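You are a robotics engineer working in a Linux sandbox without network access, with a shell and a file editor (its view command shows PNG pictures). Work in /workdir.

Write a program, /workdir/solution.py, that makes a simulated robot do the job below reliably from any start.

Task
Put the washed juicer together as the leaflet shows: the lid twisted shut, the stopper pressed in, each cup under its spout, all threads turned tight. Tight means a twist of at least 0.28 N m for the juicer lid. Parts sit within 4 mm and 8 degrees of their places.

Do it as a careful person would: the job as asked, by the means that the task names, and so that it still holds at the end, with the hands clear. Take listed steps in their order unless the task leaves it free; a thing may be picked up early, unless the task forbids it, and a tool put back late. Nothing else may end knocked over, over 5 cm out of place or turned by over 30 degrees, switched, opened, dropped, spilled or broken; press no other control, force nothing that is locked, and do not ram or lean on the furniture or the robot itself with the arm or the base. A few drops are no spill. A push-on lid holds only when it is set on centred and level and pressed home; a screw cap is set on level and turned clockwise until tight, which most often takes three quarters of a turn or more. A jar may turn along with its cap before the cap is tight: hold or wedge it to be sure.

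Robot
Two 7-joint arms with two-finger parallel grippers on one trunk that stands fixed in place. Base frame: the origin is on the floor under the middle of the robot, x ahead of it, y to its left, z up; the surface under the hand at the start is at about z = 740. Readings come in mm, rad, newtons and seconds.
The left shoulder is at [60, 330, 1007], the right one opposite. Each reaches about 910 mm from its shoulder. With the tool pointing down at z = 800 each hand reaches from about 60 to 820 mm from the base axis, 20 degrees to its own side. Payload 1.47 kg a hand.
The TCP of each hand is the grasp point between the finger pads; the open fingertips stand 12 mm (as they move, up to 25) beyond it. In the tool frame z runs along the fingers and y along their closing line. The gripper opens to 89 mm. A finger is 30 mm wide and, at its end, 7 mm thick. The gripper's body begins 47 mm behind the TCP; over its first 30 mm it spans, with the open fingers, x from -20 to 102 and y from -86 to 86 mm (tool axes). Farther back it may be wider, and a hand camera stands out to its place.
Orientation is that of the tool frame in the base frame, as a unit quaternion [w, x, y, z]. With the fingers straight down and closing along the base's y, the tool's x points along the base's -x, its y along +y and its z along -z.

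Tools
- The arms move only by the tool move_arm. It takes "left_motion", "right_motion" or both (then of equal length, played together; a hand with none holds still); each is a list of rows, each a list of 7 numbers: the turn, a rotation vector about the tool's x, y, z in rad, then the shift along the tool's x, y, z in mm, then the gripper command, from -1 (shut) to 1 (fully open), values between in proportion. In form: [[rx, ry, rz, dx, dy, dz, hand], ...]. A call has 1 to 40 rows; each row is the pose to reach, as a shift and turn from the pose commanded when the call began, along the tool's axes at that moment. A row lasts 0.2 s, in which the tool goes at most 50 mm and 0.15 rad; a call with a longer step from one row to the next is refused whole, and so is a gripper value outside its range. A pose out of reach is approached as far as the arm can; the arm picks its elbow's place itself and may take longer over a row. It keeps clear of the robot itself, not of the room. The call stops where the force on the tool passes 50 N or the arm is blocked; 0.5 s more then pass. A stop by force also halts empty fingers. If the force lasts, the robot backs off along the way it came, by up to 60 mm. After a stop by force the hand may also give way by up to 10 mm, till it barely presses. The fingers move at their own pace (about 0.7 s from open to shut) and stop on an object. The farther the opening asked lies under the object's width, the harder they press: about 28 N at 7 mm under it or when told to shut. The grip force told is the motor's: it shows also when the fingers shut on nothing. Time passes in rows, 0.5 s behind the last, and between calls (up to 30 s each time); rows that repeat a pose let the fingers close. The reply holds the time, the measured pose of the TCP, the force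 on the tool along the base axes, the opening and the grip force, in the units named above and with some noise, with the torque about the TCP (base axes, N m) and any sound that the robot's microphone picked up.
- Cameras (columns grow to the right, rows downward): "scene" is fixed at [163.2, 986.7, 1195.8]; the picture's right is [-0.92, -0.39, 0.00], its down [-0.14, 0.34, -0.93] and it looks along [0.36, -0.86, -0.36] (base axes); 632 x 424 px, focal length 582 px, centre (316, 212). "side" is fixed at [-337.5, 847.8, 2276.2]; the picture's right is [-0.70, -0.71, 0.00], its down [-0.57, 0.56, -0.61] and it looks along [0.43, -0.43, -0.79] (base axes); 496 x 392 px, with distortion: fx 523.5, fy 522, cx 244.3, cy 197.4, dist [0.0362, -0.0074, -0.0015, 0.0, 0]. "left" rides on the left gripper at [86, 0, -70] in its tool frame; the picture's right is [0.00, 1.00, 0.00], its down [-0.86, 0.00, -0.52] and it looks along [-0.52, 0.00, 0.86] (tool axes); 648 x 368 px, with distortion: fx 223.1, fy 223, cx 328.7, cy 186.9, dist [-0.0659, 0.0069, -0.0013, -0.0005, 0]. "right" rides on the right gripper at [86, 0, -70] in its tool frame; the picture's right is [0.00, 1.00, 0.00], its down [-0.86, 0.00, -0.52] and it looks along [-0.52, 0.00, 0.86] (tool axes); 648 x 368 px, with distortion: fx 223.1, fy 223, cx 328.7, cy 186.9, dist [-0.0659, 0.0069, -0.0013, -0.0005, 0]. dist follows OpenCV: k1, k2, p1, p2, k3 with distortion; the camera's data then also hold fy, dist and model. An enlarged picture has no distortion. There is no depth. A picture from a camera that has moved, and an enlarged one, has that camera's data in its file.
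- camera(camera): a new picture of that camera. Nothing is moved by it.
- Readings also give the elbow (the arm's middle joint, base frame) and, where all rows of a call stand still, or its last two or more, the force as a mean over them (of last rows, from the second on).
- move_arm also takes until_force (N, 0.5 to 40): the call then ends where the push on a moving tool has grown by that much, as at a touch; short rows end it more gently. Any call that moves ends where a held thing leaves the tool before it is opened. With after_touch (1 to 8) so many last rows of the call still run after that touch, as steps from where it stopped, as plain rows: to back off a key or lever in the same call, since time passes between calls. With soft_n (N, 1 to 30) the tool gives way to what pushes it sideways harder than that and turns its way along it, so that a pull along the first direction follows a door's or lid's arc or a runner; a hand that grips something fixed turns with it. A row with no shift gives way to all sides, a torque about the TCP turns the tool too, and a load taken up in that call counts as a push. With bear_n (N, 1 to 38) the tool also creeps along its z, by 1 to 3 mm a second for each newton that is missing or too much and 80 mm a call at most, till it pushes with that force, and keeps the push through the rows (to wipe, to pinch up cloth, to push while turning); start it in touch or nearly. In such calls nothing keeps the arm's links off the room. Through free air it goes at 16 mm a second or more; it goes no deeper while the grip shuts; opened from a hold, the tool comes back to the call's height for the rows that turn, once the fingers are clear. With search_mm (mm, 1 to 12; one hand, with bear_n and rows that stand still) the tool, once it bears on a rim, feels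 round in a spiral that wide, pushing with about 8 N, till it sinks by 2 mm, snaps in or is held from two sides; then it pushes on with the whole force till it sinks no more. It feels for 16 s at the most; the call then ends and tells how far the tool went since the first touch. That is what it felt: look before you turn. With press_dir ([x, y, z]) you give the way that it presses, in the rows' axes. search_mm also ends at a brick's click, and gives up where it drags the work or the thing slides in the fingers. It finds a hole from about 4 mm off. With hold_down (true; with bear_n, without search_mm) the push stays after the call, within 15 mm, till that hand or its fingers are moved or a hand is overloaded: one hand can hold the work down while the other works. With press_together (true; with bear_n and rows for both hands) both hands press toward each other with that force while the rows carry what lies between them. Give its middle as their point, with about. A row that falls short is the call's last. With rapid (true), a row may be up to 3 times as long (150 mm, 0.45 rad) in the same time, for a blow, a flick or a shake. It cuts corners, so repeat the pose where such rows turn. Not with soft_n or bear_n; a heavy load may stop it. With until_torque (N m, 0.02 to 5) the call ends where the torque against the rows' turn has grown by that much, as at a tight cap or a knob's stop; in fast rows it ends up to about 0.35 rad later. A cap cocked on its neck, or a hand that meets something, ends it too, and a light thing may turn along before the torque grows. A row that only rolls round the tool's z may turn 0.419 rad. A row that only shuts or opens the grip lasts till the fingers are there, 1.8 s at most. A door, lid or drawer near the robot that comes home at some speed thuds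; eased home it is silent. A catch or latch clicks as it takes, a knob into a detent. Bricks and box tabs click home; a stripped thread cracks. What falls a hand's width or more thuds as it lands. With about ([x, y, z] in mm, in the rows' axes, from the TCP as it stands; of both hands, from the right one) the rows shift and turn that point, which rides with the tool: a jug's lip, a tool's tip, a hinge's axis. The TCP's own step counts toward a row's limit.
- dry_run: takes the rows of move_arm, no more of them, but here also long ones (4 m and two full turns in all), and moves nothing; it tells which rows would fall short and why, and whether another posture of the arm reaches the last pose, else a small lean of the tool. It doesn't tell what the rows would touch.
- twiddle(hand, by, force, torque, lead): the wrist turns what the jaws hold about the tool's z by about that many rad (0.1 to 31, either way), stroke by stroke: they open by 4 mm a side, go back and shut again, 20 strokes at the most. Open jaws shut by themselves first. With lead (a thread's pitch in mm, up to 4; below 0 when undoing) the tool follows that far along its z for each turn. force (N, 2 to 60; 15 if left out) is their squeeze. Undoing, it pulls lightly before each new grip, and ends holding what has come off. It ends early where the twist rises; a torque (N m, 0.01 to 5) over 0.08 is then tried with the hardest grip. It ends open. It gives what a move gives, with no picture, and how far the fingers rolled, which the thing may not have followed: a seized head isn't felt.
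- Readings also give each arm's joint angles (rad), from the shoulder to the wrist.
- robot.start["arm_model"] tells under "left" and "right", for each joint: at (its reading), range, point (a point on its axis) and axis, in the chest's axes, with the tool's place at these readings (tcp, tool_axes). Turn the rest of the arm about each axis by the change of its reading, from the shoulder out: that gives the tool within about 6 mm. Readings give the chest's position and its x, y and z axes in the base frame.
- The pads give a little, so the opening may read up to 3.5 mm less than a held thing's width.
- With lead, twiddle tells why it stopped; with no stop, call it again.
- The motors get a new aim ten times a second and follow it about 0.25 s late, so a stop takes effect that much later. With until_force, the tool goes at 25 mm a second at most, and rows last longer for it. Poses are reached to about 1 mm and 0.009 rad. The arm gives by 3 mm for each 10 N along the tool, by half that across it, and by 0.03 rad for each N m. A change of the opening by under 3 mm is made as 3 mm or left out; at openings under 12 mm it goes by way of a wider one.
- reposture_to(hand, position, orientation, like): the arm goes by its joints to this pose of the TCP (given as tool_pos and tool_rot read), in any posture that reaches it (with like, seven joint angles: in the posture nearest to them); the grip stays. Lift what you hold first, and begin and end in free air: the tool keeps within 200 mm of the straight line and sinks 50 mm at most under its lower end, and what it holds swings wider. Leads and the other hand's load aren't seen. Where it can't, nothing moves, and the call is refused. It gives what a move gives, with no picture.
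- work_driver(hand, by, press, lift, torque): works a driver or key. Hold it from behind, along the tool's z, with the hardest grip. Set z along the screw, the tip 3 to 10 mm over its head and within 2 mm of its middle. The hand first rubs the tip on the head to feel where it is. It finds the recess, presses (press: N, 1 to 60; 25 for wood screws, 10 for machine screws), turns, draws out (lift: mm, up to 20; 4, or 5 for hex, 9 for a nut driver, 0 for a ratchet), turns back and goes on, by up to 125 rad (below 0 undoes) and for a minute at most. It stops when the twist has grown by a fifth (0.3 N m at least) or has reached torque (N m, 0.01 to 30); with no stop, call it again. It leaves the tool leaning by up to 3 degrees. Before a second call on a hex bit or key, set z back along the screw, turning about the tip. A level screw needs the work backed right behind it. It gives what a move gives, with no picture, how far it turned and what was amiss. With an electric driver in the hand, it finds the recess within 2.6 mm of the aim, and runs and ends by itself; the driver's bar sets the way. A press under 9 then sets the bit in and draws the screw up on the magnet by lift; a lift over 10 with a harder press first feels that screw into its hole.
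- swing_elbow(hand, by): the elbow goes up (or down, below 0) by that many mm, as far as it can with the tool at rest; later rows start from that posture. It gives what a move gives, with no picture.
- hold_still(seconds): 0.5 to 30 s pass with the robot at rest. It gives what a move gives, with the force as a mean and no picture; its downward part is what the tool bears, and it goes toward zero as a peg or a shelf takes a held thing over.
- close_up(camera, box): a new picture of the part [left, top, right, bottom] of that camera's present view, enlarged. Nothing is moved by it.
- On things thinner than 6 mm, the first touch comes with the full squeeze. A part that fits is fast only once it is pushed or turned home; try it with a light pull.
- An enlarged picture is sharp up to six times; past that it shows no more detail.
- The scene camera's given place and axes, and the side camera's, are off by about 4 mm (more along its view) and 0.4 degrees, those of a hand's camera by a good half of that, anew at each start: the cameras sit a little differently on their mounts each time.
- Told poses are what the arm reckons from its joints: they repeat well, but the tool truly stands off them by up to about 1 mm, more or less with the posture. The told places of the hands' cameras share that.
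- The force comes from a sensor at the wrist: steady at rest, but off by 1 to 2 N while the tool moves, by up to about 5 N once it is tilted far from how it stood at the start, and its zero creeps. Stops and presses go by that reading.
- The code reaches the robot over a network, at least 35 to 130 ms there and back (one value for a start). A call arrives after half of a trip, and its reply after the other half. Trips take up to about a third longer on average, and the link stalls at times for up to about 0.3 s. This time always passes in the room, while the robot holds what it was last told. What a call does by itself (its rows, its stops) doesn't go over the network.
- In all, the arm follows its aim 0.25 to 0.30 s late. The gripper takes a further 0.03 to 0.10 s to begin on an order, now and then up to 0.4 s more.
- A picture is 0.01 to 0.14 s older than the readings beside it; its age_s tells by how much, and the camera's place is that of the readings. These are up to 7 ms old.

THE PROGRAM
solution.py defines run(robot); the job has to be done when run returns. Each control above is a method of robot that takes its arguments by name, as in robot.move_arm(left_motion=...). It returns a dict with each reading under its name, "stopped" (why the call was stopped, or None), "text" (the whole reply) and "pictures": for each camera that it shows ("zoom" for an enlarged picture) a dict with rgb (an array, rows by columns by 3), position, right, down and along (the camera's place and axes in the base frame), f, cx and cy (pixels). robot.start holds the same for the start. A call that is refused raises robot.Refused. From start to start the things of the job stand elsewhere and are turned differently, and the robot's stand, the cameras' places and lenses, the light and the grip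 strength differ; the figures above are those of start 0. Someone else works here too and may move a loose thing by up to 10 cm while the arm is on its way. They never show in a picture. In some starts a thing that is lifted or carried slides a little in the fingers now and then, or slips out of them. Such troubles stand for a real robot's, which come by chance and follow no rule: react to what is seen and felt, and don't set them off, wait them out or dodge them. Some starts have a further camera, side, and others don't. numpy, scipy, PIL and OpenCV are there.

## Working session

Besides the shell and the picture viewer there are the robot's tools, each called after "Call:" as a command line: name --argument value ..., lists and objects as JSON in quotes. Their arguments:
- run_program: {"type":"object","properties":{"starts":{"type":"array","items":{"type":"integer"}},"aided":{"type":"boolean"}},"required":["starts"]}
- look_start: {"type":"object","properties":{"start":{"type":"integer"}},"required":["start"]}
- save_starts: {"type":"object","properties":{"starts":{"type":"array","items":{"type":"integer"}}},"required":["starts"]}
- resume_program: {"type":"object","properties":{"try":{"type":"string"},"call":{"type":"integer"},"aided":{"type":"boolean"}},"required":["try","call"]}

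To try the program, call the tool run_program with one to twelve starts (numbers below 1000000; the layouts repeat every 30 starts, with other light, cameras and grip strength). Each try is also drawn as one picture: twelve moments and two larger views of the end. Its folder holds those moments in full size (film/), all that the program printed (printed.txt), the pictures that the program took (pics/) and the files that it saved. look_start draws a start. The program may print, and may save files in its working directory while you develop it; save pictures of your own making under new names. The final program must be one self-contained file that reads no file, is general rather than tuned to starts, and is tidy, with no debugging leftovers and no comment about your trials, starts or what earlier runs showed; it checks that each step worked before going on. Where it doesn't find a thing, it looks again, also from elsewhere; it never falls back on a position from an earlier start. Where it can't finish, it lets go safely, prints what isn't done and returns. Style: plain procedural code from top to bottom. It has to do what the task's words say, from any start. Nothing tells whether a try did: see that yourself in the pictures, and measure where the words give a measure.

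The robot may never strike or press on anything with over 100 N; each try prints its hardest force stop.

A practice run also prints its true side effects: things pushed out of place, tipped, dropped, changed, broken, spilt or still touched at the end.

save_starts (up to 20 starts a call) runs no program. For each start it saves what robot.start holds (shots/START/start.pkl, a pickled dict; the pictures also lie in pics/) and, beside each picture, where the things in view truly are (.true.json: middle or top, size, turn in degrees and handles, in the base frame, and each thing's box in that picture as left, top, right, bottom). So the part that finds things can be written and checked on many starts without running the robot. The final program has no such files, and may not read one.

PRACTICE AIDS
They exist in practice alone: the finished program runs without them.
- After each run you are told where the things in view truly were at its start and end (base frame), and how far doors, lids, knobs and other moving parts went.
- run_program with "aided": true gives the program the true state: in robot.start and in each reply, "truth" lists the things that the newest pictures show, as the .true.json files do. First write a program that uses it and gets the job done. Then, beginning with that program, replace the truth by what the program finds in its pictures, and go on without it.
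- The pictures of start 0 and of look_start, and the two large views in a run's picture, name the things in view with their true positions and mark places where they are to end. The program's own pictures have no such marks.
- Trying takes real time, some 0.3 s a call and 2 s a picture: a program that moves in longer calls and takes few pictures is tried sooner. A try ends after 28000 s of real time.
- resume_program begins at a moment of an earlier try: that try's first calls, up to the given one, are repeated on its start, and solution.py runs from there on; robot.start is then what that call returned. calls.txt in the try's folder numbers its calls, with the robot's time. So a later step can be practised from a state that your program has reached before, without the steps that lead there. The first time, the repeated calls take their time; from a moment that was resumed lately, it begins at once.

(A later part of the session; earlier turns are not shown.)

```bash
cd /workdir; ls; ls runs | tail -15; wc -l src/*; awk '/=====/{p=index($0,"===== gate")} p' runs/035_start1/dev.txt | grep -v "load_on\|plan " | cut -c1-200 | head -150
```

```text
__pycache__
build.sh
chk.py
core.py
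dev.py
dropdata.py
e1.py
e10.py
e11.py
e2.py
e3.py
e4.py
e5.py
e6.py
e7.py
e8.py
e9.py
ed.py
ev.sh
ev2.sh
fall.py
fstat.py
inject.py
kin.py
lib.py
loadfits.pkl
lst.py
lst2.py
lst3.py
m.png
m2.png
m_left.png
m_right.png
mont.py
mounts.pkl
pics
pt.sh
runs
shots
show.py
show2.py
solution.py
src
src_tmp
src_v1
start0
stub.py
t1.py
t10.py
t11.py
t12.py
t13.py
t14.py
t15.py
t16.py
t17.py
t18.py
t19.py
t2.py
t3.py
t4.py
t5.py
t6.py
t7.py
t8.py
t9.py
tools.py
tplan.py
truthlib.py
tune.pkl
tune.py
vt.py
032_start28
032_start29
032_start8
033_start27
034_start27
035_start1
035_start11
035_start2
035_start26
035_start27
035_start3
035_start5
035_start6
035_start7
035_start9
  117 src/a_base.py
  244 src/b_parts.py
  273 src/c_plan.py
  170 src/d_move.py
  337 src/e_see.py
  189 src/f_find.py
  342 src/g_job.py
 1672 total
[301] ===== gate t=380 wall 448
[312] #101 sight gate mark 0.77 chg [ 2.3  0.2  0.3  0.   0.  -0.1] err [-0.3 -0.4  0.2] yaw -0.2 lean 0.0
[316] #102 take gate mark 0.59 chg [-0.1  0.4  0.4  0.   0.   0.2] err [-0.4 -0.1  0.6] yaw 0.0 lean 0.0
[320] feel_way<take<fit_part left {'until_force': 6} tcp 795.8 F [0. 0. 0.] Tz -0.02 op 38.0 
[325] SLID gate tool frame [-2.2  0.2  2.2  1. ] base [-0.2  0.3 -3.1] z 970.0 reposture<follow_by_joints<travel
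[337] feel_way<touch<hold_bowl right {'until_force': 3} tcp 955.4 F [-0.2 -0.2  0.8] Tz 0.00 op 0.0 stopped in row 11 (right hand): touch
[338] bear<hold_bowl<fit_part right {'bear_n': 16, 'hold_down': True} tcp 955.2 F [-2.7 -2.1 15.7] Tz 0.02 op 0.0 
[340] #103 check_load gate mark 0.37 chg [ 0.7  0.1  0.2 -0.  -0.3 -0. ] err [-0.8 -1.2  5. ] yaw 0.1 lean 0.2
[340] #104 check_load gate mark 0.35 chg [-0.9 -0.  -0.7  0.  -0.1  0. ] err [-0.6 -0.8  0.9] yaw 0.1 lean 0.2
[340] #105 check_load gate mark 0.38 chg [-3.2 -0.1 -1.1  0.   0.2  0. ] err [-0.4 -0.4 -3.9] yaw 0.1 lean 0.5
[340] #106 check_load gate mark 0.18 chg [-4.8 -0.2 -0.   0.  -1.2  0. ] err [-0.2 -0.4 -9.7] yaw 0.1 lean 1.0
[341] #107 find_stack motor mark 0.43 chg [-0.2  1.1  0.   0.   0.  -0.3] err [-0.5 -0.7 -0.1] yaw 0.2 lean 0.0
[342] #108 find_stack motor mark 0.48 chg [0.8 0.2 0.  0.  0.  0. ] err [ 0.3 -0.5 -0.1] yaw 0.2 lean 0.0
[346] #109 check_load gate mark 0.37 chg [ 0.1 -0.1  0.   0.  -0.3  0. ] err [-0.9 -1.3  4.7] yaw -0.2 lean 0.4
[346] #110 check_load gate mark 0.36 chg [-1.6  0.  -1.1  0.   0.5  0. ] err [-1.  -1.2  0.8] yaw -0.2 lean 0.6
[346] #111 check_load gate mark 0.34 chg [-3.6 -0.2 -1.2  0.   0.2  0. ] err [-0.7 -0.8 -4.2] yaw -0.2 lean 0.5
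[346] #112 check_load gate mark 0.18 chg [-5.6 -0.3 -0.2  0.  -0.8  0. ] err [ -0.6  -0.7 -10.1] yaw -0.2 lean 0.8
[350] feel_way<insert<fit_part left {'until_force': 3} foot 905.5 F [ 1.  -1.2  0.7] Tz -0.05 op 25.2 stopped in row 4 (left hand): touch
[351] bear<insert<fit_part left {'bear_n': 8, 'search_mm': 4} foot 893.6 F [ 1.  -1.   0.7] Tz -0.03 op 25.2 the left tool went since the first touch: [0.2, 0.6, -11.8] / stopped in row 2 (left hand):
[357] #113 check_load gate mark 0.49 chg [ 0.7 -0.1  0.2  0.  -0.2  0. ] err [ 0.2 -0.6  4.6] yaw -0.3 lean 0.5
[357] #114 check_load gate mark 0.36 chg [-0.9 -0.  -0.7  0.  -0.2  0. ] err [ 0.1 -0.1  0.5] yaw -0.3 lean 0.5
[357] #115 check_load gate mark 0.36 chg [-3.4  0.1 -1.1 -0.   0.1 -0. ] err [ 0.1  0.5 -4.4] yaw -0.3 lean 0.2
[357] #116 check_load gate mark 0.21 chg [-4.8  0.1 -0.1 -0.  -1.1 -0. ] err [  0.2   0.3 -10. ] yaw -0.3 lean 1.4
[358] #117 find_stack motor mark 0.43 chg [-0.2 -0.1  0.   0.   0.   0.3] err [ 0.1 -0.6 -0.1] yaw 0.5 lean 0.0
[359] #118 find_stack motor mark 0.48 chg [0.8 0.3 0.  0.  0.  0. ] err [ 1.  -0.4 -0.1] yaw 0.5 lean 0.0
[362] #119 check_load gate mark 0.41 chg [ 0.1 -0.1  0.   0.  -0.2 -0. ] err [ 0.  -0.4  4.4] yaw -0.3 lean 0.4
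[362] #120 check_load gate mark 0.41 chg [-1.5  0.  -1.1  0.   0.2 -0. ] err [ 0.  -0.1  0.6] yaw -0.3 lean 0.3
[362] #121 check_load gate mark 0.34 chg [-3.4  0.  -1.   0.  -0.3  0. ] err [ 0.1  0.2 -4.5] yaw -0.3 lean 0.5
[362] #122 check_load gate mark 0.20 chg [-5.3 -0.2 -0.3  0.  -1.   0. ] err [  0.4   0.3 -10.2] yaw -0.3 lean 1.2
[367] feel_way<insert<fit_part left {'until_force': 3} foot 893.9 F [ 0.8 -0.7  0.5] Tz -0.05 op 24.8 stopped in row 11 (left hand): touch
[368] bear<insert<fit_part left {'bear_n': 8, 'search_mm': 4} foot 893.4 F [4.1 2.  7.9] Tz -0.01 op 25.2 the left tool went since the first touch: [-0.4, -1.7, 0.0]
[383] #123 check_load gate mark 0.40 chg [ 0.6 -0.1  0.1 -0.   0.5  0. ] err [ 0.3 -0.7  4.4] yaw 0.1 lean 0.9
[383] #124 check_load gate mark 0.37 chg [-0.7 -0.  -1.  -0.   0.4  0. ] err [ 0.3 -0.3  0.6] yaw 0.1 lean 0.8
[383] #125 check_load gate mark 0.41 chg [-3.3  0.3 -0.9 -0.   0.2  0. ] err [ 0.1  0.4 -5. ] yaw 0.1 lean 0.6
[383] #126 check_load gate mark 0.19 chg [-4.3 -0.2 -0.3  0.  -1.2  0. ] err [  0.7   0.2 -10. ] yaw 0.1 lean 0.9
[384] #127 find_stack motor mark 0.41 chg [-1.2 -0.9  0.   0.   0.  -0.3] err [-0.2 -1.2 -0.1] yaw 0.2 lean 0.0
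[385] #128 find_stack motor mark 0.51 chg [-0.1  0.3  0.   0.   0.  -0. ] err [-0.4 -1.  -0.1] yaw 0.2 lean 0.0
[388] #129 check_load gate mark 0.47 chg [-0.2  0.2 -0.1 -0.   0.4 -0. ] err [-0.2 -1.4  4.6] yaw 0.1 lean 0.2
[388] #130 check_load gate mark 0.42 chg [-1.5  0.2 -1.3 -0.   0.5 -0. ] err [-0.1 -1.   1. ] yaw 0.1 lean 0.3
[388] #131 check_load gate mark 0.42 chg [-3.8  0.4 -0.9 -0.   0.3 -0. ] err [-0.3 -0.7 -4.6] yaw 0.1 lean 0.1
[388] #132 check_load gate mark 0.23 chg [-5.7  0.1 -0.4 -0.  -0.5 -0. ] err [  0.2  -0.4 -10. ] yaw 0.1 lean 0.8
[393] feel_way<insert<fit_part left {'until_force': 3} foot 905.9 F [-0.4 -0.8  1.1] Tz -0.04 op 25.2 stopped in row 3 (left hand): touch
[394] bear<insert<fit_part left {'bear_n': 8, 'search_mm': 4} foot 893.7 F [ 1.  -0.9  0.6] Tz -0.03 op 25.2 the left tool went since the first touch: [-1.8, 0.5, -12.2] / stopped in row 2 (left hand)
[398] SETBACK gate it would not go in
[399] REFUSED reposture<follow_by_joints<travel reposture_to was refused: it found no way there; nothing moved
[400] follow<follow_by_joints<travel left {} foot 957.0 F [0.3 6.6 1.6] Tz 0.11 op 25.2 left hand out of reach, approached as far as the arm can: row 3 (row 3: the arm would meet the other arm; short 
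[400] REFUSED reposture<follow_by_joints<travel reposture_to was refused: it found no way there; nothing moved
[401] follow<follow_by_joints<travel left {} foot 957.0 F [ 0.5  6.4 -0.6] Tz -0.01 op 25.2 left hand out of reach, approached as far as the arm can: row 1 (row 1: the arm would meet the other arm; sh
[401] REFUSED reposture<follow_by_joints<travel reposture_to was refused: it found no way there; nothing moved
[402] follow<follow_by_joints<travel left {} foot 957.0 F [ 0.5  6.4 -0.5] Tz -0.01 op 25.2 left hand out of reach, approached as far as the arm can: row 1 (row 1: the arm would meet the other arm; sh
[402] REFUSED reposture<follow_by_joints<travel reposture_to was refused: it found no way there; nothing moved
[403] follow<follow_by_joints<travel left {} foot 957.0 F [ 0.4  6.3 -0.6] Tz 0.00 op 25.2 left hand out of reach, approached as far as the arm can: row 1 (row 1: the arm would meet the other arm; sho
[403] REFUSED reposture<follow_by_joints<travel reposture_to was refused: it found no way there; nothing moved
[404] follow<follow_by_joints<travel left {} foot 957.0 F [ 0.4  6.4 -0.4] Tz 0.00 op 25.2 left hand out of reach, approached as far as the arm can: row 1 (row 1: the arm would meet the other arm; sho
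[404] REFUSED reposture<follow_by_joints<travel reposture_to was refused: it found no way there; nothing moved
[405] follow<follow_by_joints<travel left {} foot 957.0 F [ 0.4  6.4 -0.5] Tz 0.00 op 25.2 left hand out of reach, approached as far as the arm can: row 1 (row 1: the arm would meet the other arm; sho
[405] REFUSED reposture<follow_by_joints<travel reposture_to was refused: it found no way there; nothing moved
[406] follow<follow_by_joints<travel left {} foot 957.0 F [ 0.5  6.4 -0.5] Tz 0.00 op 25.2 left hand out of reach, approached as far as the arm can: row 1 (row 1: the arm would meet the other arm; sho
[406] REFUSED reposture<follow_by_joints<travel reposture_to was refused: it found no way there; nothing moved
[407] follow<follow_by_joints<travel left {} foot 957.0 F [ 0.4  6.3 -0.5] Tz 0.00 op 25.2 left hand out of reach, approached as far as the arm can: row 1 (row 1: the arm would meet the other arm; sho
[407] REFUSED reposture<follow_by_joints<travel reposture_to was refused: it found no way there; nothing moved
[408] follow<follow_by_joints<travel left {} foot 957.0 F [ 0.5  6.3 -0.6] Tz -0.02 op 25.2 left hand out of reach, approached as far as the arm can: row 1 (row 1: the arm would meet the other arm; sh
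[408] end ['black cup', 'white cup', 'bowl', 'seal', 'stopper'] table 739.8993693990229 elbow {'left': (344.1, 338), 'right': (343.0, 132)}
```

```bash
cd /workdir; cat src/g_job.py
```

```text
# ---------------------------------------------------------------- the job

def take(name, planner):
    """Pick a loose part up; returns the planner's plan of the grip."""
    plan = planner(name)
    if plan is None:
        raise Setback("there is no room to grip it")
    hand = plan["hand"]
    rest(OTHER[hand])
    first = sight(hand, name)
    plan = planner(name, [hand]) or plan
    grasp, width = plan["grasp"], plan["width"]
    set_grip(hand, width + PARTS[name]["grip"]["gap"])
    pose = world["poses"][name]
    travel(hand, shifted(pose @ grasp, way_out(name, pose, grasp)))
    second = look(hand, around(alone(name), pose, 12))
    pose, mark = fit([first, second], alone(name), pose, leeway(name, pose, 2), scene(without=[name]), 1000)
    if mark < least_mark(name, pose) - 0.05:
        lose(name)
    world["poses"][name] = pose
    out = way_out(name, pose, grasp)
    move(hand, shifted(pose @ grasp, out), exact=True)
    if feel_way(hand, -out, 4, 6):
        if apart(tool(hand), pose @ grasp) > (7 if toppled(pose) else grip_depth(name) - 9):
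            world["failed grips"].append(pose @ grasp)
            move(hand, shifted(pose @ grasp, out))
            raise Setback("the fingers met something on their way down")
        move(hand, shifted(tool(hand), unit(out) * 1.5))
    held = set_grip(hand, max(0, width - 8))
    if not max(width - 7, 1.5) < held < width + 4.5:
        world["failed grips"].append(pose @ grasp)
        let_go(hand, name, out)
        raise Setback("the fingers did not close on it")
    world["holding"][hand], world["load"] = name, inverse(tool(hand)) @ pose
    move(hand, lifted(name, pose) @ inverse(world["load"]), step=20)
    return plan


def let_go(hand, name, out):
    world["holding"][hand] = None
    set_grip(hand, opening(hand) + PARTS[name]["grip"]["gap"] - 2)
    feel_way(hand, out, 5, 10)


def fingertips_at(point, axes):
    """The tool's pose with these axes at which the lowest edge of its shut fingertips is at the point."""
    return frame(point - axes @ (-min(15, 3 * lean_of(axes)), 0, fingertip(0)), axes)


def touch(hand, pose):
    """Lower the shut fingertips until they touch something, which has to be at about this pose."""
    move(hand, shifted(pose, UP * 7), exact=True)
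    if not feel_way(hand, UP * -12, 1, 3) or abs(tool(hand)[2, 3] - pose[2, 3]) > 4:
        raise Setback(f"the {hand} hand did not find what it was to press on")


def lift_off(hand):
    """Lift a hand that presses; its aim lies well below where it stands."""
    play(hand, [shifted(tool(hand), UP * rise) for rise in (20, 40, 60)])


def hold_bowl(name, working):
    """Press the bowl down with the free hand's fingertips, across from the spout that this part goes into."""
    hand, point = OTHER[working], rim_point(name)
    away = unit(point - seat_of(name)[:3, 3] * (1, 1, 0) - UP * point[2])
    points, options = gripper_points(0), []
    for heading, tilt in itertools.product(range(-90, 91, 10), range(0, 46, 5)):
        pose = fingertips_at(point, pointing(heading, tilt))
        intrusion = max(0, ((point - carried(pose, points)) @ away).max() - 50)
        options.append((strain(hand, pose) + tilt / 15 + intrusion / 8, pose))
    pose = min(options, key=lambda option: option[0])[1]
    set_grip(hand, 0)
    travel(hand, shifted(pose, UP * 30))
    world["pressing"][hand] = point
    touch(hand, pose)
    bear(hand, [tool(hand)] * 5, 16, hold_down=True)


def release_bowl():
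    """Take away the hand that holds the bowl down, if one does."""
    for hand in list(world["pressing"]):
        del world["pressing"][hand]
        lift_off(hand)
        rest(hand)


def press_home(hand, name):
    """Press a part that stands in its hole with the shut fingertips, until it is heard to snap in and stays.

    The hand gives way sideways, since a part that is dragged askew does not snap.
    """
    pose = fingertips_at(carried(pose_of(name), UP * height_of(name)), tool(hand)[:3, :3])
    set_grip(hand, 0)
    for force in PARTS[name]["snap"]:
        touch(hand, pose)
        bear(hand, [tool(hand)] * 12, force, soft_n=1)
        lift_off(hand)
        if world["last sound"] == "snap":
            return


def foot(hand):
    return (tool(hand) @ world["load"])[2, 3]


def turned(hand, angles):
    """The tool's poses when it turns the held part about its own upright axis."""
    axis = frame((tool(hand) @ world["load"])[:3, 3])
    return [axis @ upright(yaw=angle) @ inverse(axis) @ tool(hand) for angle in angles]


def over_seat(name, turn, z=None):
    """The tool's pose that holds the part upright over its seat, with its foot at z or clear of the stack."""
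    seat = seat_of(name) @ upright(yaw=turn)
    return at_height(seat, z or passing_height(name, seat[:3, 3])) @ inverse(world["load"])


def insert(hand, name, turn):
    """Set the held part on its seat, by sight and then by feel; tells whether it went all the way down."""
    part = PARTS[name]
    travel(hand, peek_pose(hand, name, over_seat(name, turn)))
    check_load(hand)
    if find_stack(hand, name) is None:
        raise Setback("the juicer was not recognised")
    travel(hand, over_seat(name, turn))
    entry, home = world["table"] + part["entry"], seat_of(name)[2, 3] + part.get("thread", 0)
    if foot(hand) > entry + 20 and feel_way(hand, UP * (entry + 12 - foot(hand)), 5, 6):
        return False
    check_load(hand)
    move(hand, over_seat(name, turn, entry + 5), step=5, exact=True)
    free = load_on(hand)[0]
    if part.get("nested"):
        home = max(home, entry + foot(hand) - carried(tool(hand), gripper_points(opening(hand)))[:, 2].min())
    feel_way(hand, UP * (home - 5 - foot(hand)), 1.5, 3)
    if foot(hand) > home + 4.5:
        bear(hand, [tool(hand)] * 2, part["push"], search_mm=4)
    for sweep in (1, -1, -1) if "twist" in part else ():
        if foot(hand) > home + 2.5:
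            bear(hand, turned(hand, np.linspace(0, sweep * part["twist"], 22)), 4, until_torque=0.1)
    if part["push"] > 10:
        bear(hand, [tool(hand)] * 8, part["push"])
    unload(hand, free)
    return foot(hand) < home + 4.5


def twist_on(hand, slack):
    """The torque in N m about the held part's upright axis, beyond that of the slack reading."""
    force, torque = np.subtract(load_on(hand), slack)
    lever = (tool(hand) - tool(hand) @ world["load"])[:3, 3] / 1000
    return (torque + np.cross(lever, force))[2]


def reachable_turn(hand, angles):
    return list(itertools.takewhile(lambda pose: strain(hand, pose) < 12, turned(hand, angles)))


def stroke(hand, sense, free):
    """The poses of the next stroke that turns the held part; takes a new grip first if the wrist is at its end."""
    angles = sense * np.arange(1, 41) * 1.3
    if len(reachable_turn(hand, angles)) < 15:
        name, width = world["holding"][hand], opening(hand)
        world["holding"][hand] = None
        set_grip(hand, width + 12)
        follow(hand, reachable_turn(hand, -sense * np.arange(1, 17) * 7.5))
        set_grip(hand, width - 8)
        world["holding"][hand] = name
        unload(hand, free)
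    return reachable_turn(hand, angles) or [tool(hand)]


def tighten(hand, slack):
    """Turn on in small steps from where the thread has begun to bind; tells whether the twist got tight."""
    for _ in range(30):
        twist = twist_on(hand, slack)
        if twist >= TIGHT:
            return True
        play(hand, turned(hand, [-np.clip(8.0 * (TIGHT - twist), 0.5, 1.0)]))
    return False


def screw_down(hand, name):
    """Turn the lid clockwise until it is tight, and tell whether that worked; if not, undo it again."""
    slack, total = load_on(hand), 0.0
    for _ in range(14):
        poses, before = stroke(hand, -1, slack[0]), yaw_of(tool(hand))
        tight = bear(hand, poses, PARTS[name]["push"], until_torque=0.3)["stopped"] and tighten(hand, slack)
        total += wrap(before - yaw_of(tool(hand)))
        unload(hand, slack[0])
        if tight and (total > 110 or foot(hand) < seat_of(name)[2, 3] + 2.5):
            return True
        if tight:
            break
    for _ in range(int(min(total, 200) / 40) + 1):
        follow(hand, stroke(hand, 1, slack[0]))
        unload(hand, slack[0])
    return False


def check_seat(hand, name, turn):
    """Look at a part on its seat, from several sides if need be: its pose if it is seen, and whether it sits right."""
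    spread = (1.2, 1.2, 3, 1.5, 1.5, 2 * ("symmetry" in PARTS[name]))
    middle, seen = UP * height_of(name) / 2, None
    for aside, tilt in ((0, 10), (-50, 20), (50, 20)):
        world["poses"][name] = seat = seat_of(name) @ upright(yaw=turn)
        target = carried(seat, UP * height_of(name) * 0.9)
        travel(hand, view_pose(hand, target, pointing(azimuth(hand, target) + aside, tilt), 130 + radius_of(name)))
        view = find_stack(hand, name)
        if view is None:
            continue
        seat = seat_of(name) @ upright(yaw=turn)
        pose, mark = fit([view], alone(name), seat, spread, scene(without=[name]))
        if mark < GOOD_MARK:
            continue
        seen = pose
        if np.linalg.norm(carried(pose, middle) - carried(seat, middle)) < 3.5 and lean_of(pose) < 5:
            return upright((*carried(pose, middle)[:2], seat[2, 3]), yaw_of(pose)), True
    return seen, False


def settle(hand):
    """Let the held part sink onto its seat, and centre it there with another grip."""
    width, world["holding"][hand] = opening(hand), None
    set_grip(hand, width + 8)
    set_grip(hand, 0)


def fit_part(name):
    """Take a part, fit it on its seat and see that it sits there."""
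    part, plan = PARTS[name], take(name, plan_grip)
    hand, gripped = plan["hand"], world["load"]
    if part.get("held_down"):
        outward = unit((seat_of(name) - pose_of("bowl"))[:3, 3] * (1, 1, 0))
        travel(hand, shifted(over_seat(name, plan["turn"]), outward * 50 + UP * 15))
        hold_bowl(name, hand)
    for _ in range(3):
        if insert(hand, name, plan["turn"]) and ("thread" not in part or screw_down(hand, name)):
            break
        move(hand, shifted(tool(hand), UP * (passing_height(name, seat_of(name)[:3, 3]) - foot(hand))), step=5)
        world["load"] = gripped
    else:
        raise Setback("it would not go in")
    world["poses"][name] = pose = tool(hand) @ world["load"]
    if part.get("nested"):
        settle(hand)
    let_go(hand, name, way_out(name, pose, inverse(world["load"])))
    if "snap" in part:
        press_home(hand, name)
    release_bowl()
    turn = yaw_of(pose) - yaw_of(seat_of(name))
    pose, seated = check_seat(hand, name, turn)
    felt_home = "thread" in part or "snap" in part and world["last sound"] == "snap"
    if felt_home and not seated:
        pose, seated = seat_of(name) @ upright(yaw=turn), True
    if pose is None:
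        lose(name)
    world["poses"][name] = pose
    if not seated or "snap" in part and not felt_home:
        raise Setback("it does not sit right")
    world["fitted"][name] = inverse(world["poses"]["motor"]) @ pose


def put_back(hand):
    """Set the part that is still in the fingers down where it was to stand."""
    name = world["holding"][hand]
    pose = world["poses"][name]
    travel(hand, lifted(name, pose) @ inverse(world["load"]))
    feel_way(hand, UP * (pose[2, 3] - 8 - foot(hand)), 2, 3)
    let_go(hand, name, way_out(name, pose, inverse(world["load"])))


def set_aside(name):
    """Take a part to a bare place, to stand it up or to get it out of the way."""
    plan = take(name, plan_aside)
    hand, pose = plan["hand"], plan["rest"]
    world["poses"][name] = pose
    travel(hand, lifted(name, pose) @ plan["grasp"])
    if not toppled(pose):
        check_load(hand)
    put_back(hand)


def in_the_way(name):
    """The loose part that stands nearest to this one."""
    middle = middle_of(name, pose_of(name))
    gaps = {other: np.linalg.norm(middle_of(other, pose) - middle) - 2 * radius_of(other)
            for other, pose in scene(without=["motor", name, *world["fitted"]]).items()}
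    return min(gaps, key=gaps.get, default=name)


def clear_hands():
    """Bring both hands back to rest, empty and open."""
    for hand in HANDS:
        if world["holding"][hand]:
            put_back(hand)
    release_bowl()
    for hand in HANDS:
        rest(hand)
        set_grip(hand, FULL_OPENING)


def do_part(name):
    """Fit one part, starting afresh after each setback; tells whether it is done."""
    for attempt in range(8):
        try:
            if attempt or not world["poses"]:
                clear_hands()
            if not find_missing(name):
                print(f"{name}: not found")
                return False
            for hand in HANDS:
                if hand not in world["heights"]:
                    calibrate(hand)
            if not toppled(pose_of(name)) and plan_grip(name):
                fit_part(name)
                return True
            set_aside(name if plan_aside(name) else in_the_way(name))
        except Setback as setback:
            print(f"{name}: {setback}")
    return False


def run(robot):
    world.clear()
    world.update({
        "robot": robot, "reading": robot.start, "last sound": None, "arms": robot.start["arm_model"],
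        "lens": robot.start["pictures"], "mount": dict.fromkeys(HANDS, frame(CAMERA_PLACE, CAMERA_AXES)),
        "table": TABLE, "heights": {}, "worktop": {}, "bare": np.zeros((0, 3)),
        "poses": {}, "last seen": {}, "fitted": {}, "failed grips": [],
        "asked": dict.fromkeys(HANDS, FULL_OPENING), "holding": dict.fromkeys(HANDS), "load": None, "pressing": {}})
    for name in ORDER:
        if not do_part(name):
            break
    for _ in range(2):
        try:
            clear_hands()
            break
        except Setback as setback:
            print(f"clearing the hands: {setback}")
    if world["last sound"] == "pop":
        world["fitted"].pop("stopper", None)
    missing = [name for name in ORDER if name not in world["fitted"]]
    print("Not done: " + ", ".join(missing) if missing else "The juicer is put together.")
```

```bash
cd /workdir; cat src/a_base.py src/b_parts.py
```

```text
"""Put a slow juicer together in the order of its leaflet.

Lengths are in mm and angles in degrees unless a name says otherwise. A pose is
a 4 x 4 matrix. A part's frame lies in the middle of its foot with z up; the
motor's x points away from its switch and its y towards the pulp side.
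"""
import functools
import itertools
import re

import cv2
import numpy as np
from scipy.optimize import least_squares
from scipy.spatial.transform import Rotation

HANDS = ("left", "right")
OTHER = {"left": "right", "right": "left"}
SIDE = {"left": 1, "right": -1}
UP = np.array([0.0, 0.0, 1.0])
FULL_OPENING = 89.0
TABLE = 740.0
TRAY_FLOOR = 4.0
TIGHT = 0.39
LONGEST_STRETCH = 640.0
CAMERA_PLACE = np.array([86.0, 0.0, -70.0])
CAMERA_AXES = np.array([[0.0, 1.0, 0.0], [-0.855, 0.0, -0.518], [-0.518, 0.0, 0.855]]).T
# Colours next to the worktop's: log red/green, log blue/green and log brightness, then the spread of each.
COLOURS = {"black": (-0.27, 0.36, -1.15, 0.12, 0.14, 0.65), "grey": (-0.26, 0.33, -0.28, 0.12, 0.14, 0.5),
           "white": (-0.26, 0.33, 0.4, 0.12, 0.14, 0.5), "orange": (0.44, -0.65, -0.95, 0.16, 0.33, 0.8),
           "amber": (0.11, -0.35, -0.55, 0.13, 0.3, 0.55), "brown": (0.12, 0.06, -1.35, 0.14, 0.16, 0.7),
           "red": (0.8, 0.29, -1.0, 0.3, 0.17, 0.65), "pitch": (-0.27, 0.35, -2.6, 0.14, 0.16, 0.6)}
GOOD_MARK = 0.33
FAIR_MARK = 0.23
RANDOM = np.random.default_rng(0)
REST_JOINTS = np.array([0.0, -0.8, 0.0, 2.2, 0.0, 1.7, 0.0])

# What is known at the moment: filled by run() and kept up to date by every step.
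world = {}


class Setback(Exception):
    """A step did not work out; the message says how."""


class Refusal(Setback):
    """The robot refused a call, and nothing has moved."""


# ---------------------------------------------------------------- geometry

def unit(vector):
    return vector / np.linalg.norm(vector, axis=-1, keepdims=True)


def wrap(angle):
    return (angle + 180.0) % 360.0 - 180.0


def rotation(vector):
    return Rotation.from_rotvec(vector, degrees=True).as_matrix()


def frame(place=(0, 0, 0), axes=np.eye(3)):
    pose = np.eye(4)
    pose[:3, :3], pose[:3, 3] = axes, place
    return pose


def upright(place=(0, 0, 0), yaw=0.0):
    cos, sin = np.cos(np.radians(yaw)), np.sin(np.radians(yaw))
    return frame(place, [[cos, -sin, 0], [sin, cos, 0], [0, 0, 1]])


def shifted(pose, shift):
    return frame(pose[:3, 3] + shift, pose[:3, :3])


def at_height(pose, z):
    return shifted(pose, UP * (z - pose[2, 3]))


def nudged(pose, change):
    """The pose shifted along and turned about its own axes; several changes give several poses."""
    step = np.zeros((*change.shape[:-1], 4, 4))
    step[..., :3, :3], step[..., :3, 3], step[..., 3, 3] = rotation(change[..., 3:]), change[..., :3], 1
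    return pose @ step


def carried(pose, points):
    return np.asarray(points) @ pose[:3, :3].T + pose[:3, 3]


def inverse(pose):
    return np.linalg.inv(pose)


def bearing(vector):
    return np.degrees(np.arctan2(vector[1], vector[0]))


def yaw_of(pose):
    return bearing(pose[:3, 0])


def lean_of(pose):
    return np.degrees(np.arccos(min(1.0, abs(pose[2, 2]))))


def apart(first, second):
    return np.linalg.norm(first[:3, 3] - second[:3, 3])


def pointing(heading, tilt):
    """Tool axes: fingers down but tilted towards the heading, where the camera is."""
    return rotation(UP * heading) @ rotation([0, -tilt, 0]) @ np.diag([1.0, -1.0, -1.0])


# ---------------------------------------------------------------- the parts

def path(corners, facing=0, spacing=2.5):
    """Edge points along a chain of corners, as rows of place, tangent and the side they are seen from.

    With facing 1 an anticlockwise chain counts only where its outside faces the camera, with -1 only elsewhere.
    """
    rows = []
    for start, end in itertools.pairwise(np.array(corners, float)):
        count, along = max(1, round(np.linalg.norm(end - start) / spacing)), unit(end - start)
        rows += [(*(start + (end - start) * (k + 0.5) / count), *along, *(facing * np.cross(along, UP)))
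                 for k in range(count)]
    return np.array(rows)


def outline(corners, z, facing=0, spacing=2.5):
    return path([(*corner, z) for corner in (*corners, corners[0])], facing, spacing)


def arc(radius, angles, x=0.0, y=0.0):
    return np.c_[x + radius * np.cos(np.radians(angles)), y + radius * np.sin(np.radians(angles))]


def ring(radius, z, facing=0, x=0.0, y=0.0):
    count = int(np.clip(radius * 2, 32, 90))
    return outline(arc(radius / np.cos(np.pi / count), np.arange(count) * 360 / count, x, y), z, facing, 100)


def oblong(half_x, half_y, x=0.0, y=0.0):
    return np.array([(1, 1), (-1, 1), (-1, -1), (1, -1)]) * (half_x, half_y) + (x, y)


def tube(inner, outer, bottom, top, x=0.0, y=0.0):
    return (x, y, inner, outer, bottom, top)


def spots(radius, z, count=8, x=0.0, y=0.0):
    return np.c_[arc(radius, np.arange(count) * 360 / count, x, y), np.full(count, z)]


def box(half_x, half_y, bottom, top):
    corners = oblong(half_x, half_y)
    posts = [path([(*corner, bottom), (*corner, top)], 0, 1.5) for corner in corners]
    return [outline(corners, z, 0, 1.5) for z in (bottom, top)] + posts


def on_its_side(tilt, colour, painted, *profile, faint=False):
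    """How a round part with this profile of radii and heights looks when it has toppled, and at what tilt it rests."""
    radii, heights = np.transpose(profile)
    return dict(rests=[(each, 0) for each in range(tilt, 45, -16)], faint=faint, lines=[],
                rings=[(*corner, 0) for corner in profile],
                flanks=[(*low, *high) for low, high in itertools.pairwise(profile) if high[1] > low[1] + 5],
                paint=[(colour, np.vstack([spots(np.interp(z, heights, radii), z, 12) for z in painted]))])


QUARTER = np.linspace(0, 90, 6)
PLATE = np.vstack([arc(32, QUARTER, 34, 113), arc(32, QUARTER + 90, -34, 113),
                   arc(50, QUARTER + 180, -16, -95), arc(50, QUARTER + 270, 16, -95)])
THREAD = np.arange(0, 361, 6)
CUP = dict(body=[tube(27, 29, 0, 100)], rings=[(26.5, 100, 0), (29, 99.5, -1), (29, 0.5, 1)], flanks=[(29, 4, 29, 96)],
           entry=14, push=3, grip=dict(width=58, low=62, gap=14))

# The parts in the leaflet's order.
# body: tubes that fill the part; opaque: those that hide things, if not all do.
# rings (radius, z, facing), flanks (two corners of the profile) and lines: the edges that pictures show.
# paint: a colour and places where it shows. cradle: how much of the part the tray's holder hides.
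# fallen: its looks when it has toppled. symmetry: the turn after which it is the same, if it is not round;
# alike: turns at which it is easily mistaken for itself.
# seat: its place on the motor; entry: where it starts to go in; push: the force for that, in N.
# twist: how far it is turned to and fro to find its key; thread: how far it sinks while it is screwed on.
# held_down: the bowl has to be held meanwhile; snap: the forces, one after another, that press it home.
# nested: the fingers have no room further down, so it is let go just above its seat.
# grip: its width between the fingers and their gap around it, how low they reach, and the wall's radius
# or the funnel's rim if it is held by that.
PARTS = {
    "motor": dict(
        body=[tube(0, 61, 10, 105), tube(0, 57, 105, 125), tube(0, 49, 125, 131), tube(0, 5, 131, 170),
              tube(0, 64, 0, 9, y=80), tube(0, 64, 0, 9, y=-80)],
        rings=[(50, 130, -1), (50, 125, 1), (58, 124.5, 0)], symmetry=360,
        lines=[outline(PLATE, 9.5, -1, 5), outline(PLATE, 0, 1, 5), outline(arc(5.3, np.arange(6) * 60), 170, 0, 1.3),
               ring(32.5, 13, 0, y=105), ring(32.5, 13, 0, y=-105)],
        paint=[("red", spots(57, 122)), ("black", spots(35, 131)), ("orange", spots(2, 129, x=-55))],
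        alike=(0, 180)),
    "black cup": dict(CUP, seat=(0, 105, 10), paint=[("pitch", np.r_[spots(10, 100), spots(20, 100)])],
                      fallen=on_its_side(90, "black", (20, 50, 80), (29, 0.5), (29, 99.5))),
    "white cup": dict(CUP, seat=(0, -105, 10), paint=[("grey", np.r_[spots(20, 100), spots(27.7, 100)])],
                      fallen=on_its_side(90, "white", (20, 50, 80), (29, 0.5), (29, 99.5))),
    "bowl": dict(
        body=[tube(55, 58, 0, 66), tube(0, 17, 10, 24, y=72), tube(0, 17, 10, 24, y=-72),
              tube(0, 15, 10, 36, y=99), tube(0, 12, 10, 36, y=-98)],
        opaque=[tube(10, 57, 0, 7), *(tube(0, 16, 10, 23, y=y) for y in (70, 80, 90, 99)),
                *(tube(0, 11, 10, 23, y=-y) for y in (65, 75, 85, 95, 104)),
                tube(8, 11, 10, 35, y=-98), *(tube(0, 5.5, 10, 35, x, 99) for x in (-11, -4, 4, 11))],
        rings=[(58.4, 8, 0), (58.3, 66, 0), (55, 66.3, 0), (9, 12, 0)],
        lines=[ring(11.5, 36, -1, y=-98), ring(7.5, 36, 0, y=-98), outline(oblong(16.7, 6.3, y=99), 36, -1, 2),
               outline(oblong(14.7, 4.5, y=99), 36, 0, 2),
               *(path([(side * half, y - side * 14, 24), (side * half, y + side * 14, 24)], -1, 2)
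                 for half, y in ((16, 76), (11, -76)) for side in (1, -1))],
        paint=[("black", np.r_[spots(8, 24, 4, y=82), spots(6, 24, 4, y=-80)])],
        seat=(0, 0, 125), entry=170, push=8, twist=4, symmetry=360, alike=(0, 180),
        grip=dict(wall=56.5, width=4, low=42, gap=16, tilts=(0,), headings=(-30, -15, 0, 15, 30))),
    "seal": dict(
        body=[tube(7.5, 16, 0, 9)], rings=[(7.5, 9, 0), (16, 9, 0)], paint=[("orange", spots(12, 9))],
        seat=(0, 0, 137), entry=170, push=25, grip=dict(width=32, low=1, gap=12)),
    "stopper": dict(
        body=[tube(0, 7, 0, 9), tube(0, 11, 9, 26)], opaque=[tube(0, 7, 0, 9), tube(0, 11, 10, 24)],
        rings=[(11, 24.5, -1), (10.8, 10, 1), (6.8, 1.5, 1)], flanks=[(11, 11, 11, 23)],
        paint=[("orange", np.r_[spots(3, 26, 4), spots(8, 26)])],
        fallen=on_its_side(90, "orange", (14, 20), (6.8, 0.5), (6.8, 9), (11, 9.5), (11, 25.3)),
        seat=(0, -98, 152), entry=161, push=10, held_down=True, snap=(26, 32, 36),
        grip=dict(width=22, low=12, gap=12)),
    "gate": dict(
        body=[tube(0, 6, 0, 36, x=x) for x in (-7, 0, 7)], opaque=[tube(0, 6, 22, 34, x=x) for x in (-7, 0, 7)],
        lines=[outline(oblong(12.6, 5.6), 35.3, -1, 1.3), outline(oblong(12.6, 5.6), 22.7, 1, 1.3),
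               outline(oblong(12.8, 2.8), 0.3, 1, 1.3),
               *(path([(x, y, 1), (x, y, 21)], 0, 2) for x, y in oblong(12.8, 2.8))], cradle=13,
        paint=[("orange", [(*corner, 36) for corner in (*oblong(10, 3), *oblong(3, 3))])],
        fallen=dict(rests=list(itertools.product((50, 72, 90, 108), (0, 90))), faint=True,
                    lines=box(12.8, 5.8, 22.3, 35.7) + box(12.8, 2.8, 0.3, 22),
                    paint=[("orange", [(*at, z) for z in (26, 32) for at in (*oblong(7, 6), *oblong(13, 2))])]),
        seat=(0, 99, 149), entry=161, push=8, symmetry=180, held_down=True,
        grip=dict(width=12, across=26, low=22, gap=12, headings=(0, 90, 180, 270))),
    "cage": dict(
        body=[tube(50, 54, 55, 65), tube(41, 54, 0, 4)],
        rings=[(54.4, 64.7, 0), (50, 63.7, 0), (54.4, 3.8, 0), (40.4, 3.8, 0)],
        lines=[path([(x, y, 10), (x, y, 50)], 0, 4) for x, y in (*oblong(51, 3.5), *oblong(3.5, 51))],
        paint=[("white", np.r_[spots(52, 65), spots(47, 4)]),
               ("orange", [(51 * side, 5.5 * side, z) for side in (1, -1) for z in (15, 25, 35, 45)])], alike=(0, 90),
        fallen=dict(rests=[(90, 0)], lines=[], paint=[("white", np.r_[spots(54, 60, 24), spots(54, 2, 24)])]),
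        seat=(0, 0, 137), entry=191, push=6, symmetry=180, nested=True,
        grip=dict(wall=52, width=5, low=47, gap=14,
                  headings=(30, 45, 60, 120, 135, 150, 210, 225, 240, 300, 315, 330))),
    "strainer": dict(
        body=[tube(46, 48, 48, 76), tube(40, 44, 30, 48), tube(35, 39, 15, 30), tube(31, 34, 0, 15)],
        rings=[(46, 76, 0), (48.5, 76, -1), (46, 47, -1), (48.5, 46, 1), (29.5, 7.5, 0)],
        paint=[("amber", np.r_[spots(47, 76, 12), spots(45.5, 66, 12)])],
        fallen=on_its_side(69, "amber", (53, 68), (31, 0), (33, 7.5), (47, 45.9), (48.5, 46), (48.5, 76)),
        seat=(0, 0, 137), entry=202, push=6, nested=True, grip=dict(wall=46.5, width=4, low=58, gap=14)),
    "auger": dict(
        body=[tube(0, 24, 8, 62), tube(0, 19, 0, 66), tube(0, 10, 66, 81)],
        opaque=[tube(0, 19, 0, 66), tube(0, 10, 66, 80)],
        rings=[(10, 80.3, 0), (19, 66, 0)],
        lines=[path(np.c_[arc(25, -90 - THREAD), 62 - THREAD * 17 / 360]), path([(0, -19, 64), (0, -25, 63)], 0, 0.6)],
        paint=[("brown", spots(16, 66, 12))],
        fallen=on_its_side(86, "brown", (10, 25, 40, 55), (19, 0.5), (19, 66), (10, 66.1), (10, 80.5), faint=True),
        seat=(0, 0, 146), entry=170, push=8, twist=33, symmetry=360, grip=dict(width=20, low=67.5, gap=14)),
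    "lid": dict(
        body=[tube(0, 61.5, 0, 53), tube(18.5, 22, 53, 108)], opaque=[tube(24, 59, 49, 52), tube(58, 61, 2, 50)],
        rings=[(62.5, 51.7, 0), (19, 108, 0), (22.5, 108, 0), (62.6, 10.5, 1), (62, 1.5, 1), (22.5, 52, 1)],
        flanks=[(22.3, 58, 22.3, 104)],
        paint=[("grey", np.r_[spots(36, 53), spots(52, 53)])],
        seat=(0, 0, 181), entry=191, push=5, thread=5, grip=dict(width=44, low=58, gap=14)),
    "hopper": dict(
        body=[tube(18.5, 26.5, 0, 21), tube(28, 37, 21, 31), tube(38, 48, 31, 42)],
        opaque=[tube(20, 26, 0, 17), tube(28, 34, 17, 25), tube(35, 41, 25, 32), tube(42, 47, 32, 39)],
        rings=[(49.8, 41.3, 0), (24, 19.5, 0), (19.3, 18, 0)], paint=[("black", np.r_[spots(30, 24), spots(43, 37)])],
        fallen=on_its_side(61, "black", (8, 30, 38), (26.5, 0), (26.5, 17), (49.8, 41.3)),
        seat=(0, 0, 273), entry=289, push=8, grip=dict(funnel=(48, 41), width=4, gap=16, tilts=(45,))),
    "pusher": dict(
        body=[tube(0, 17, 0, 56), tube(0, 22, 56, 60), tube(0, 13, 60, 92)],
        opaque=[tube(0, 17, 0, 56), tube(0, 22, 57, 59), tube(0, 13, 60, 88)],
        rings=[(22, 59.5, -1), (22, 57, 1), (13.4, 89, 0), (17, 0.3, 1)],
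        flanks=[(13, 63, 13, 86), (17.2, 3, 17.2, 54)],
        paint=[("red", np.r_[spots(7, 92, 4), spots(18, 60)])],
        fallen=on_its_side(85, "red", (15, 40, 75), (17.1, 0.5), (17.1, 56), (22, 57), (22, 59.5), (13, 60), (13, 91),
                           faint=True),
        seat=(0, 0, 238), entry=295, push=6, grip=dict(width=26, low=65, gap=12)),
}
ORDER = list(PARTS)[1:]
UNDER_LID = ("seal", "cage", "strainer", "auger")


def height_of(name):
    return max(piece[5] for piece in PARTS[name]["body"])


def radius_of(name):
    return max(np.hypot(piece[0], piece[1]) + piece[3] for piece in PARTS[name]["body"])


def girth(name):
    return max(outer for x, y, _, outer, *_ in PARTS[name]["body"] if abs(x) + abs(y) == 0)


def floor_under(name):
    return world["table"] + (0 if name == "motor" else TRAY_FLOOR)


def looks_of(name, fallen):
    return {**PARTS[name], "cradle": -np.inf, **PARTS[name].get("fallen", {})} if fallen else PARTS[name]


@functools.cache
def edges_of(name, fallen=False):
    looks = looks_of(name, fallen)
    return np.vstack([ring(*each) for each in looks.get("rings", [])] + looks.get("lines", []))


@functools.cache
def hull_of(name):
    """Points on the outside of a part."""
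    return np.vstack([spots(outer, z, 24, x, y) for x, y, _, outer, *ends in PARTS[name]["body"] for z in ends])


def middle_of(name, pose):
    return carried(pose, UP * height_of(name) / 2)


def lowest(name, pose):
    return carried(pose, hull_of(name))[:, 2].min()


def toppled(pose):
    return pose[2, 2] < 0.8


def seat_of(name):
    """Where a part belongs; the spouts' parts go with the bowl, which has some play on the motor."""
    base = world["poses"]["motor"]
    if PARTS[name].get("held_down") and "bowl" in world["fitted"]:
        base = pose_of("bowl") @ inverse(frame(PARTS["bowl"]["seat"]))
    return base @ frame(PARTS[name]["seat"])


def pose_of(name):
    """Where a part is; fitted parts ride on the motor."""
    if name in world["fitted"]:
        return world["poses"]["motor"] @ world["fitted"][name]
    return world["poses"][name]


def columns(without=()):
    """The things around as rows of x, y, inner radius, outer radius and top."""
    rows = [(*point[:2], 0, 60, np.inf) for point in world["pressing"].values()]
    for name in set(world["poses"]) - set(without):
        pose = pose_of(name)
        for x, y, inner, outer, bottom, top in PARTS[name]["body"]:
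            rise = outer * np.sin(np.radians(lean_of(pose)))
            for z in (bottom, (bottom + top) / 2, top) if toppled(pose) else (top,):
                place = carried(pose, (x, y, z))
                rows.append((place[0], place[1], inner * (not toppled(pose)), outer, place[2] + rise))
    return np.array(rows).reshape(-1, 5)
```

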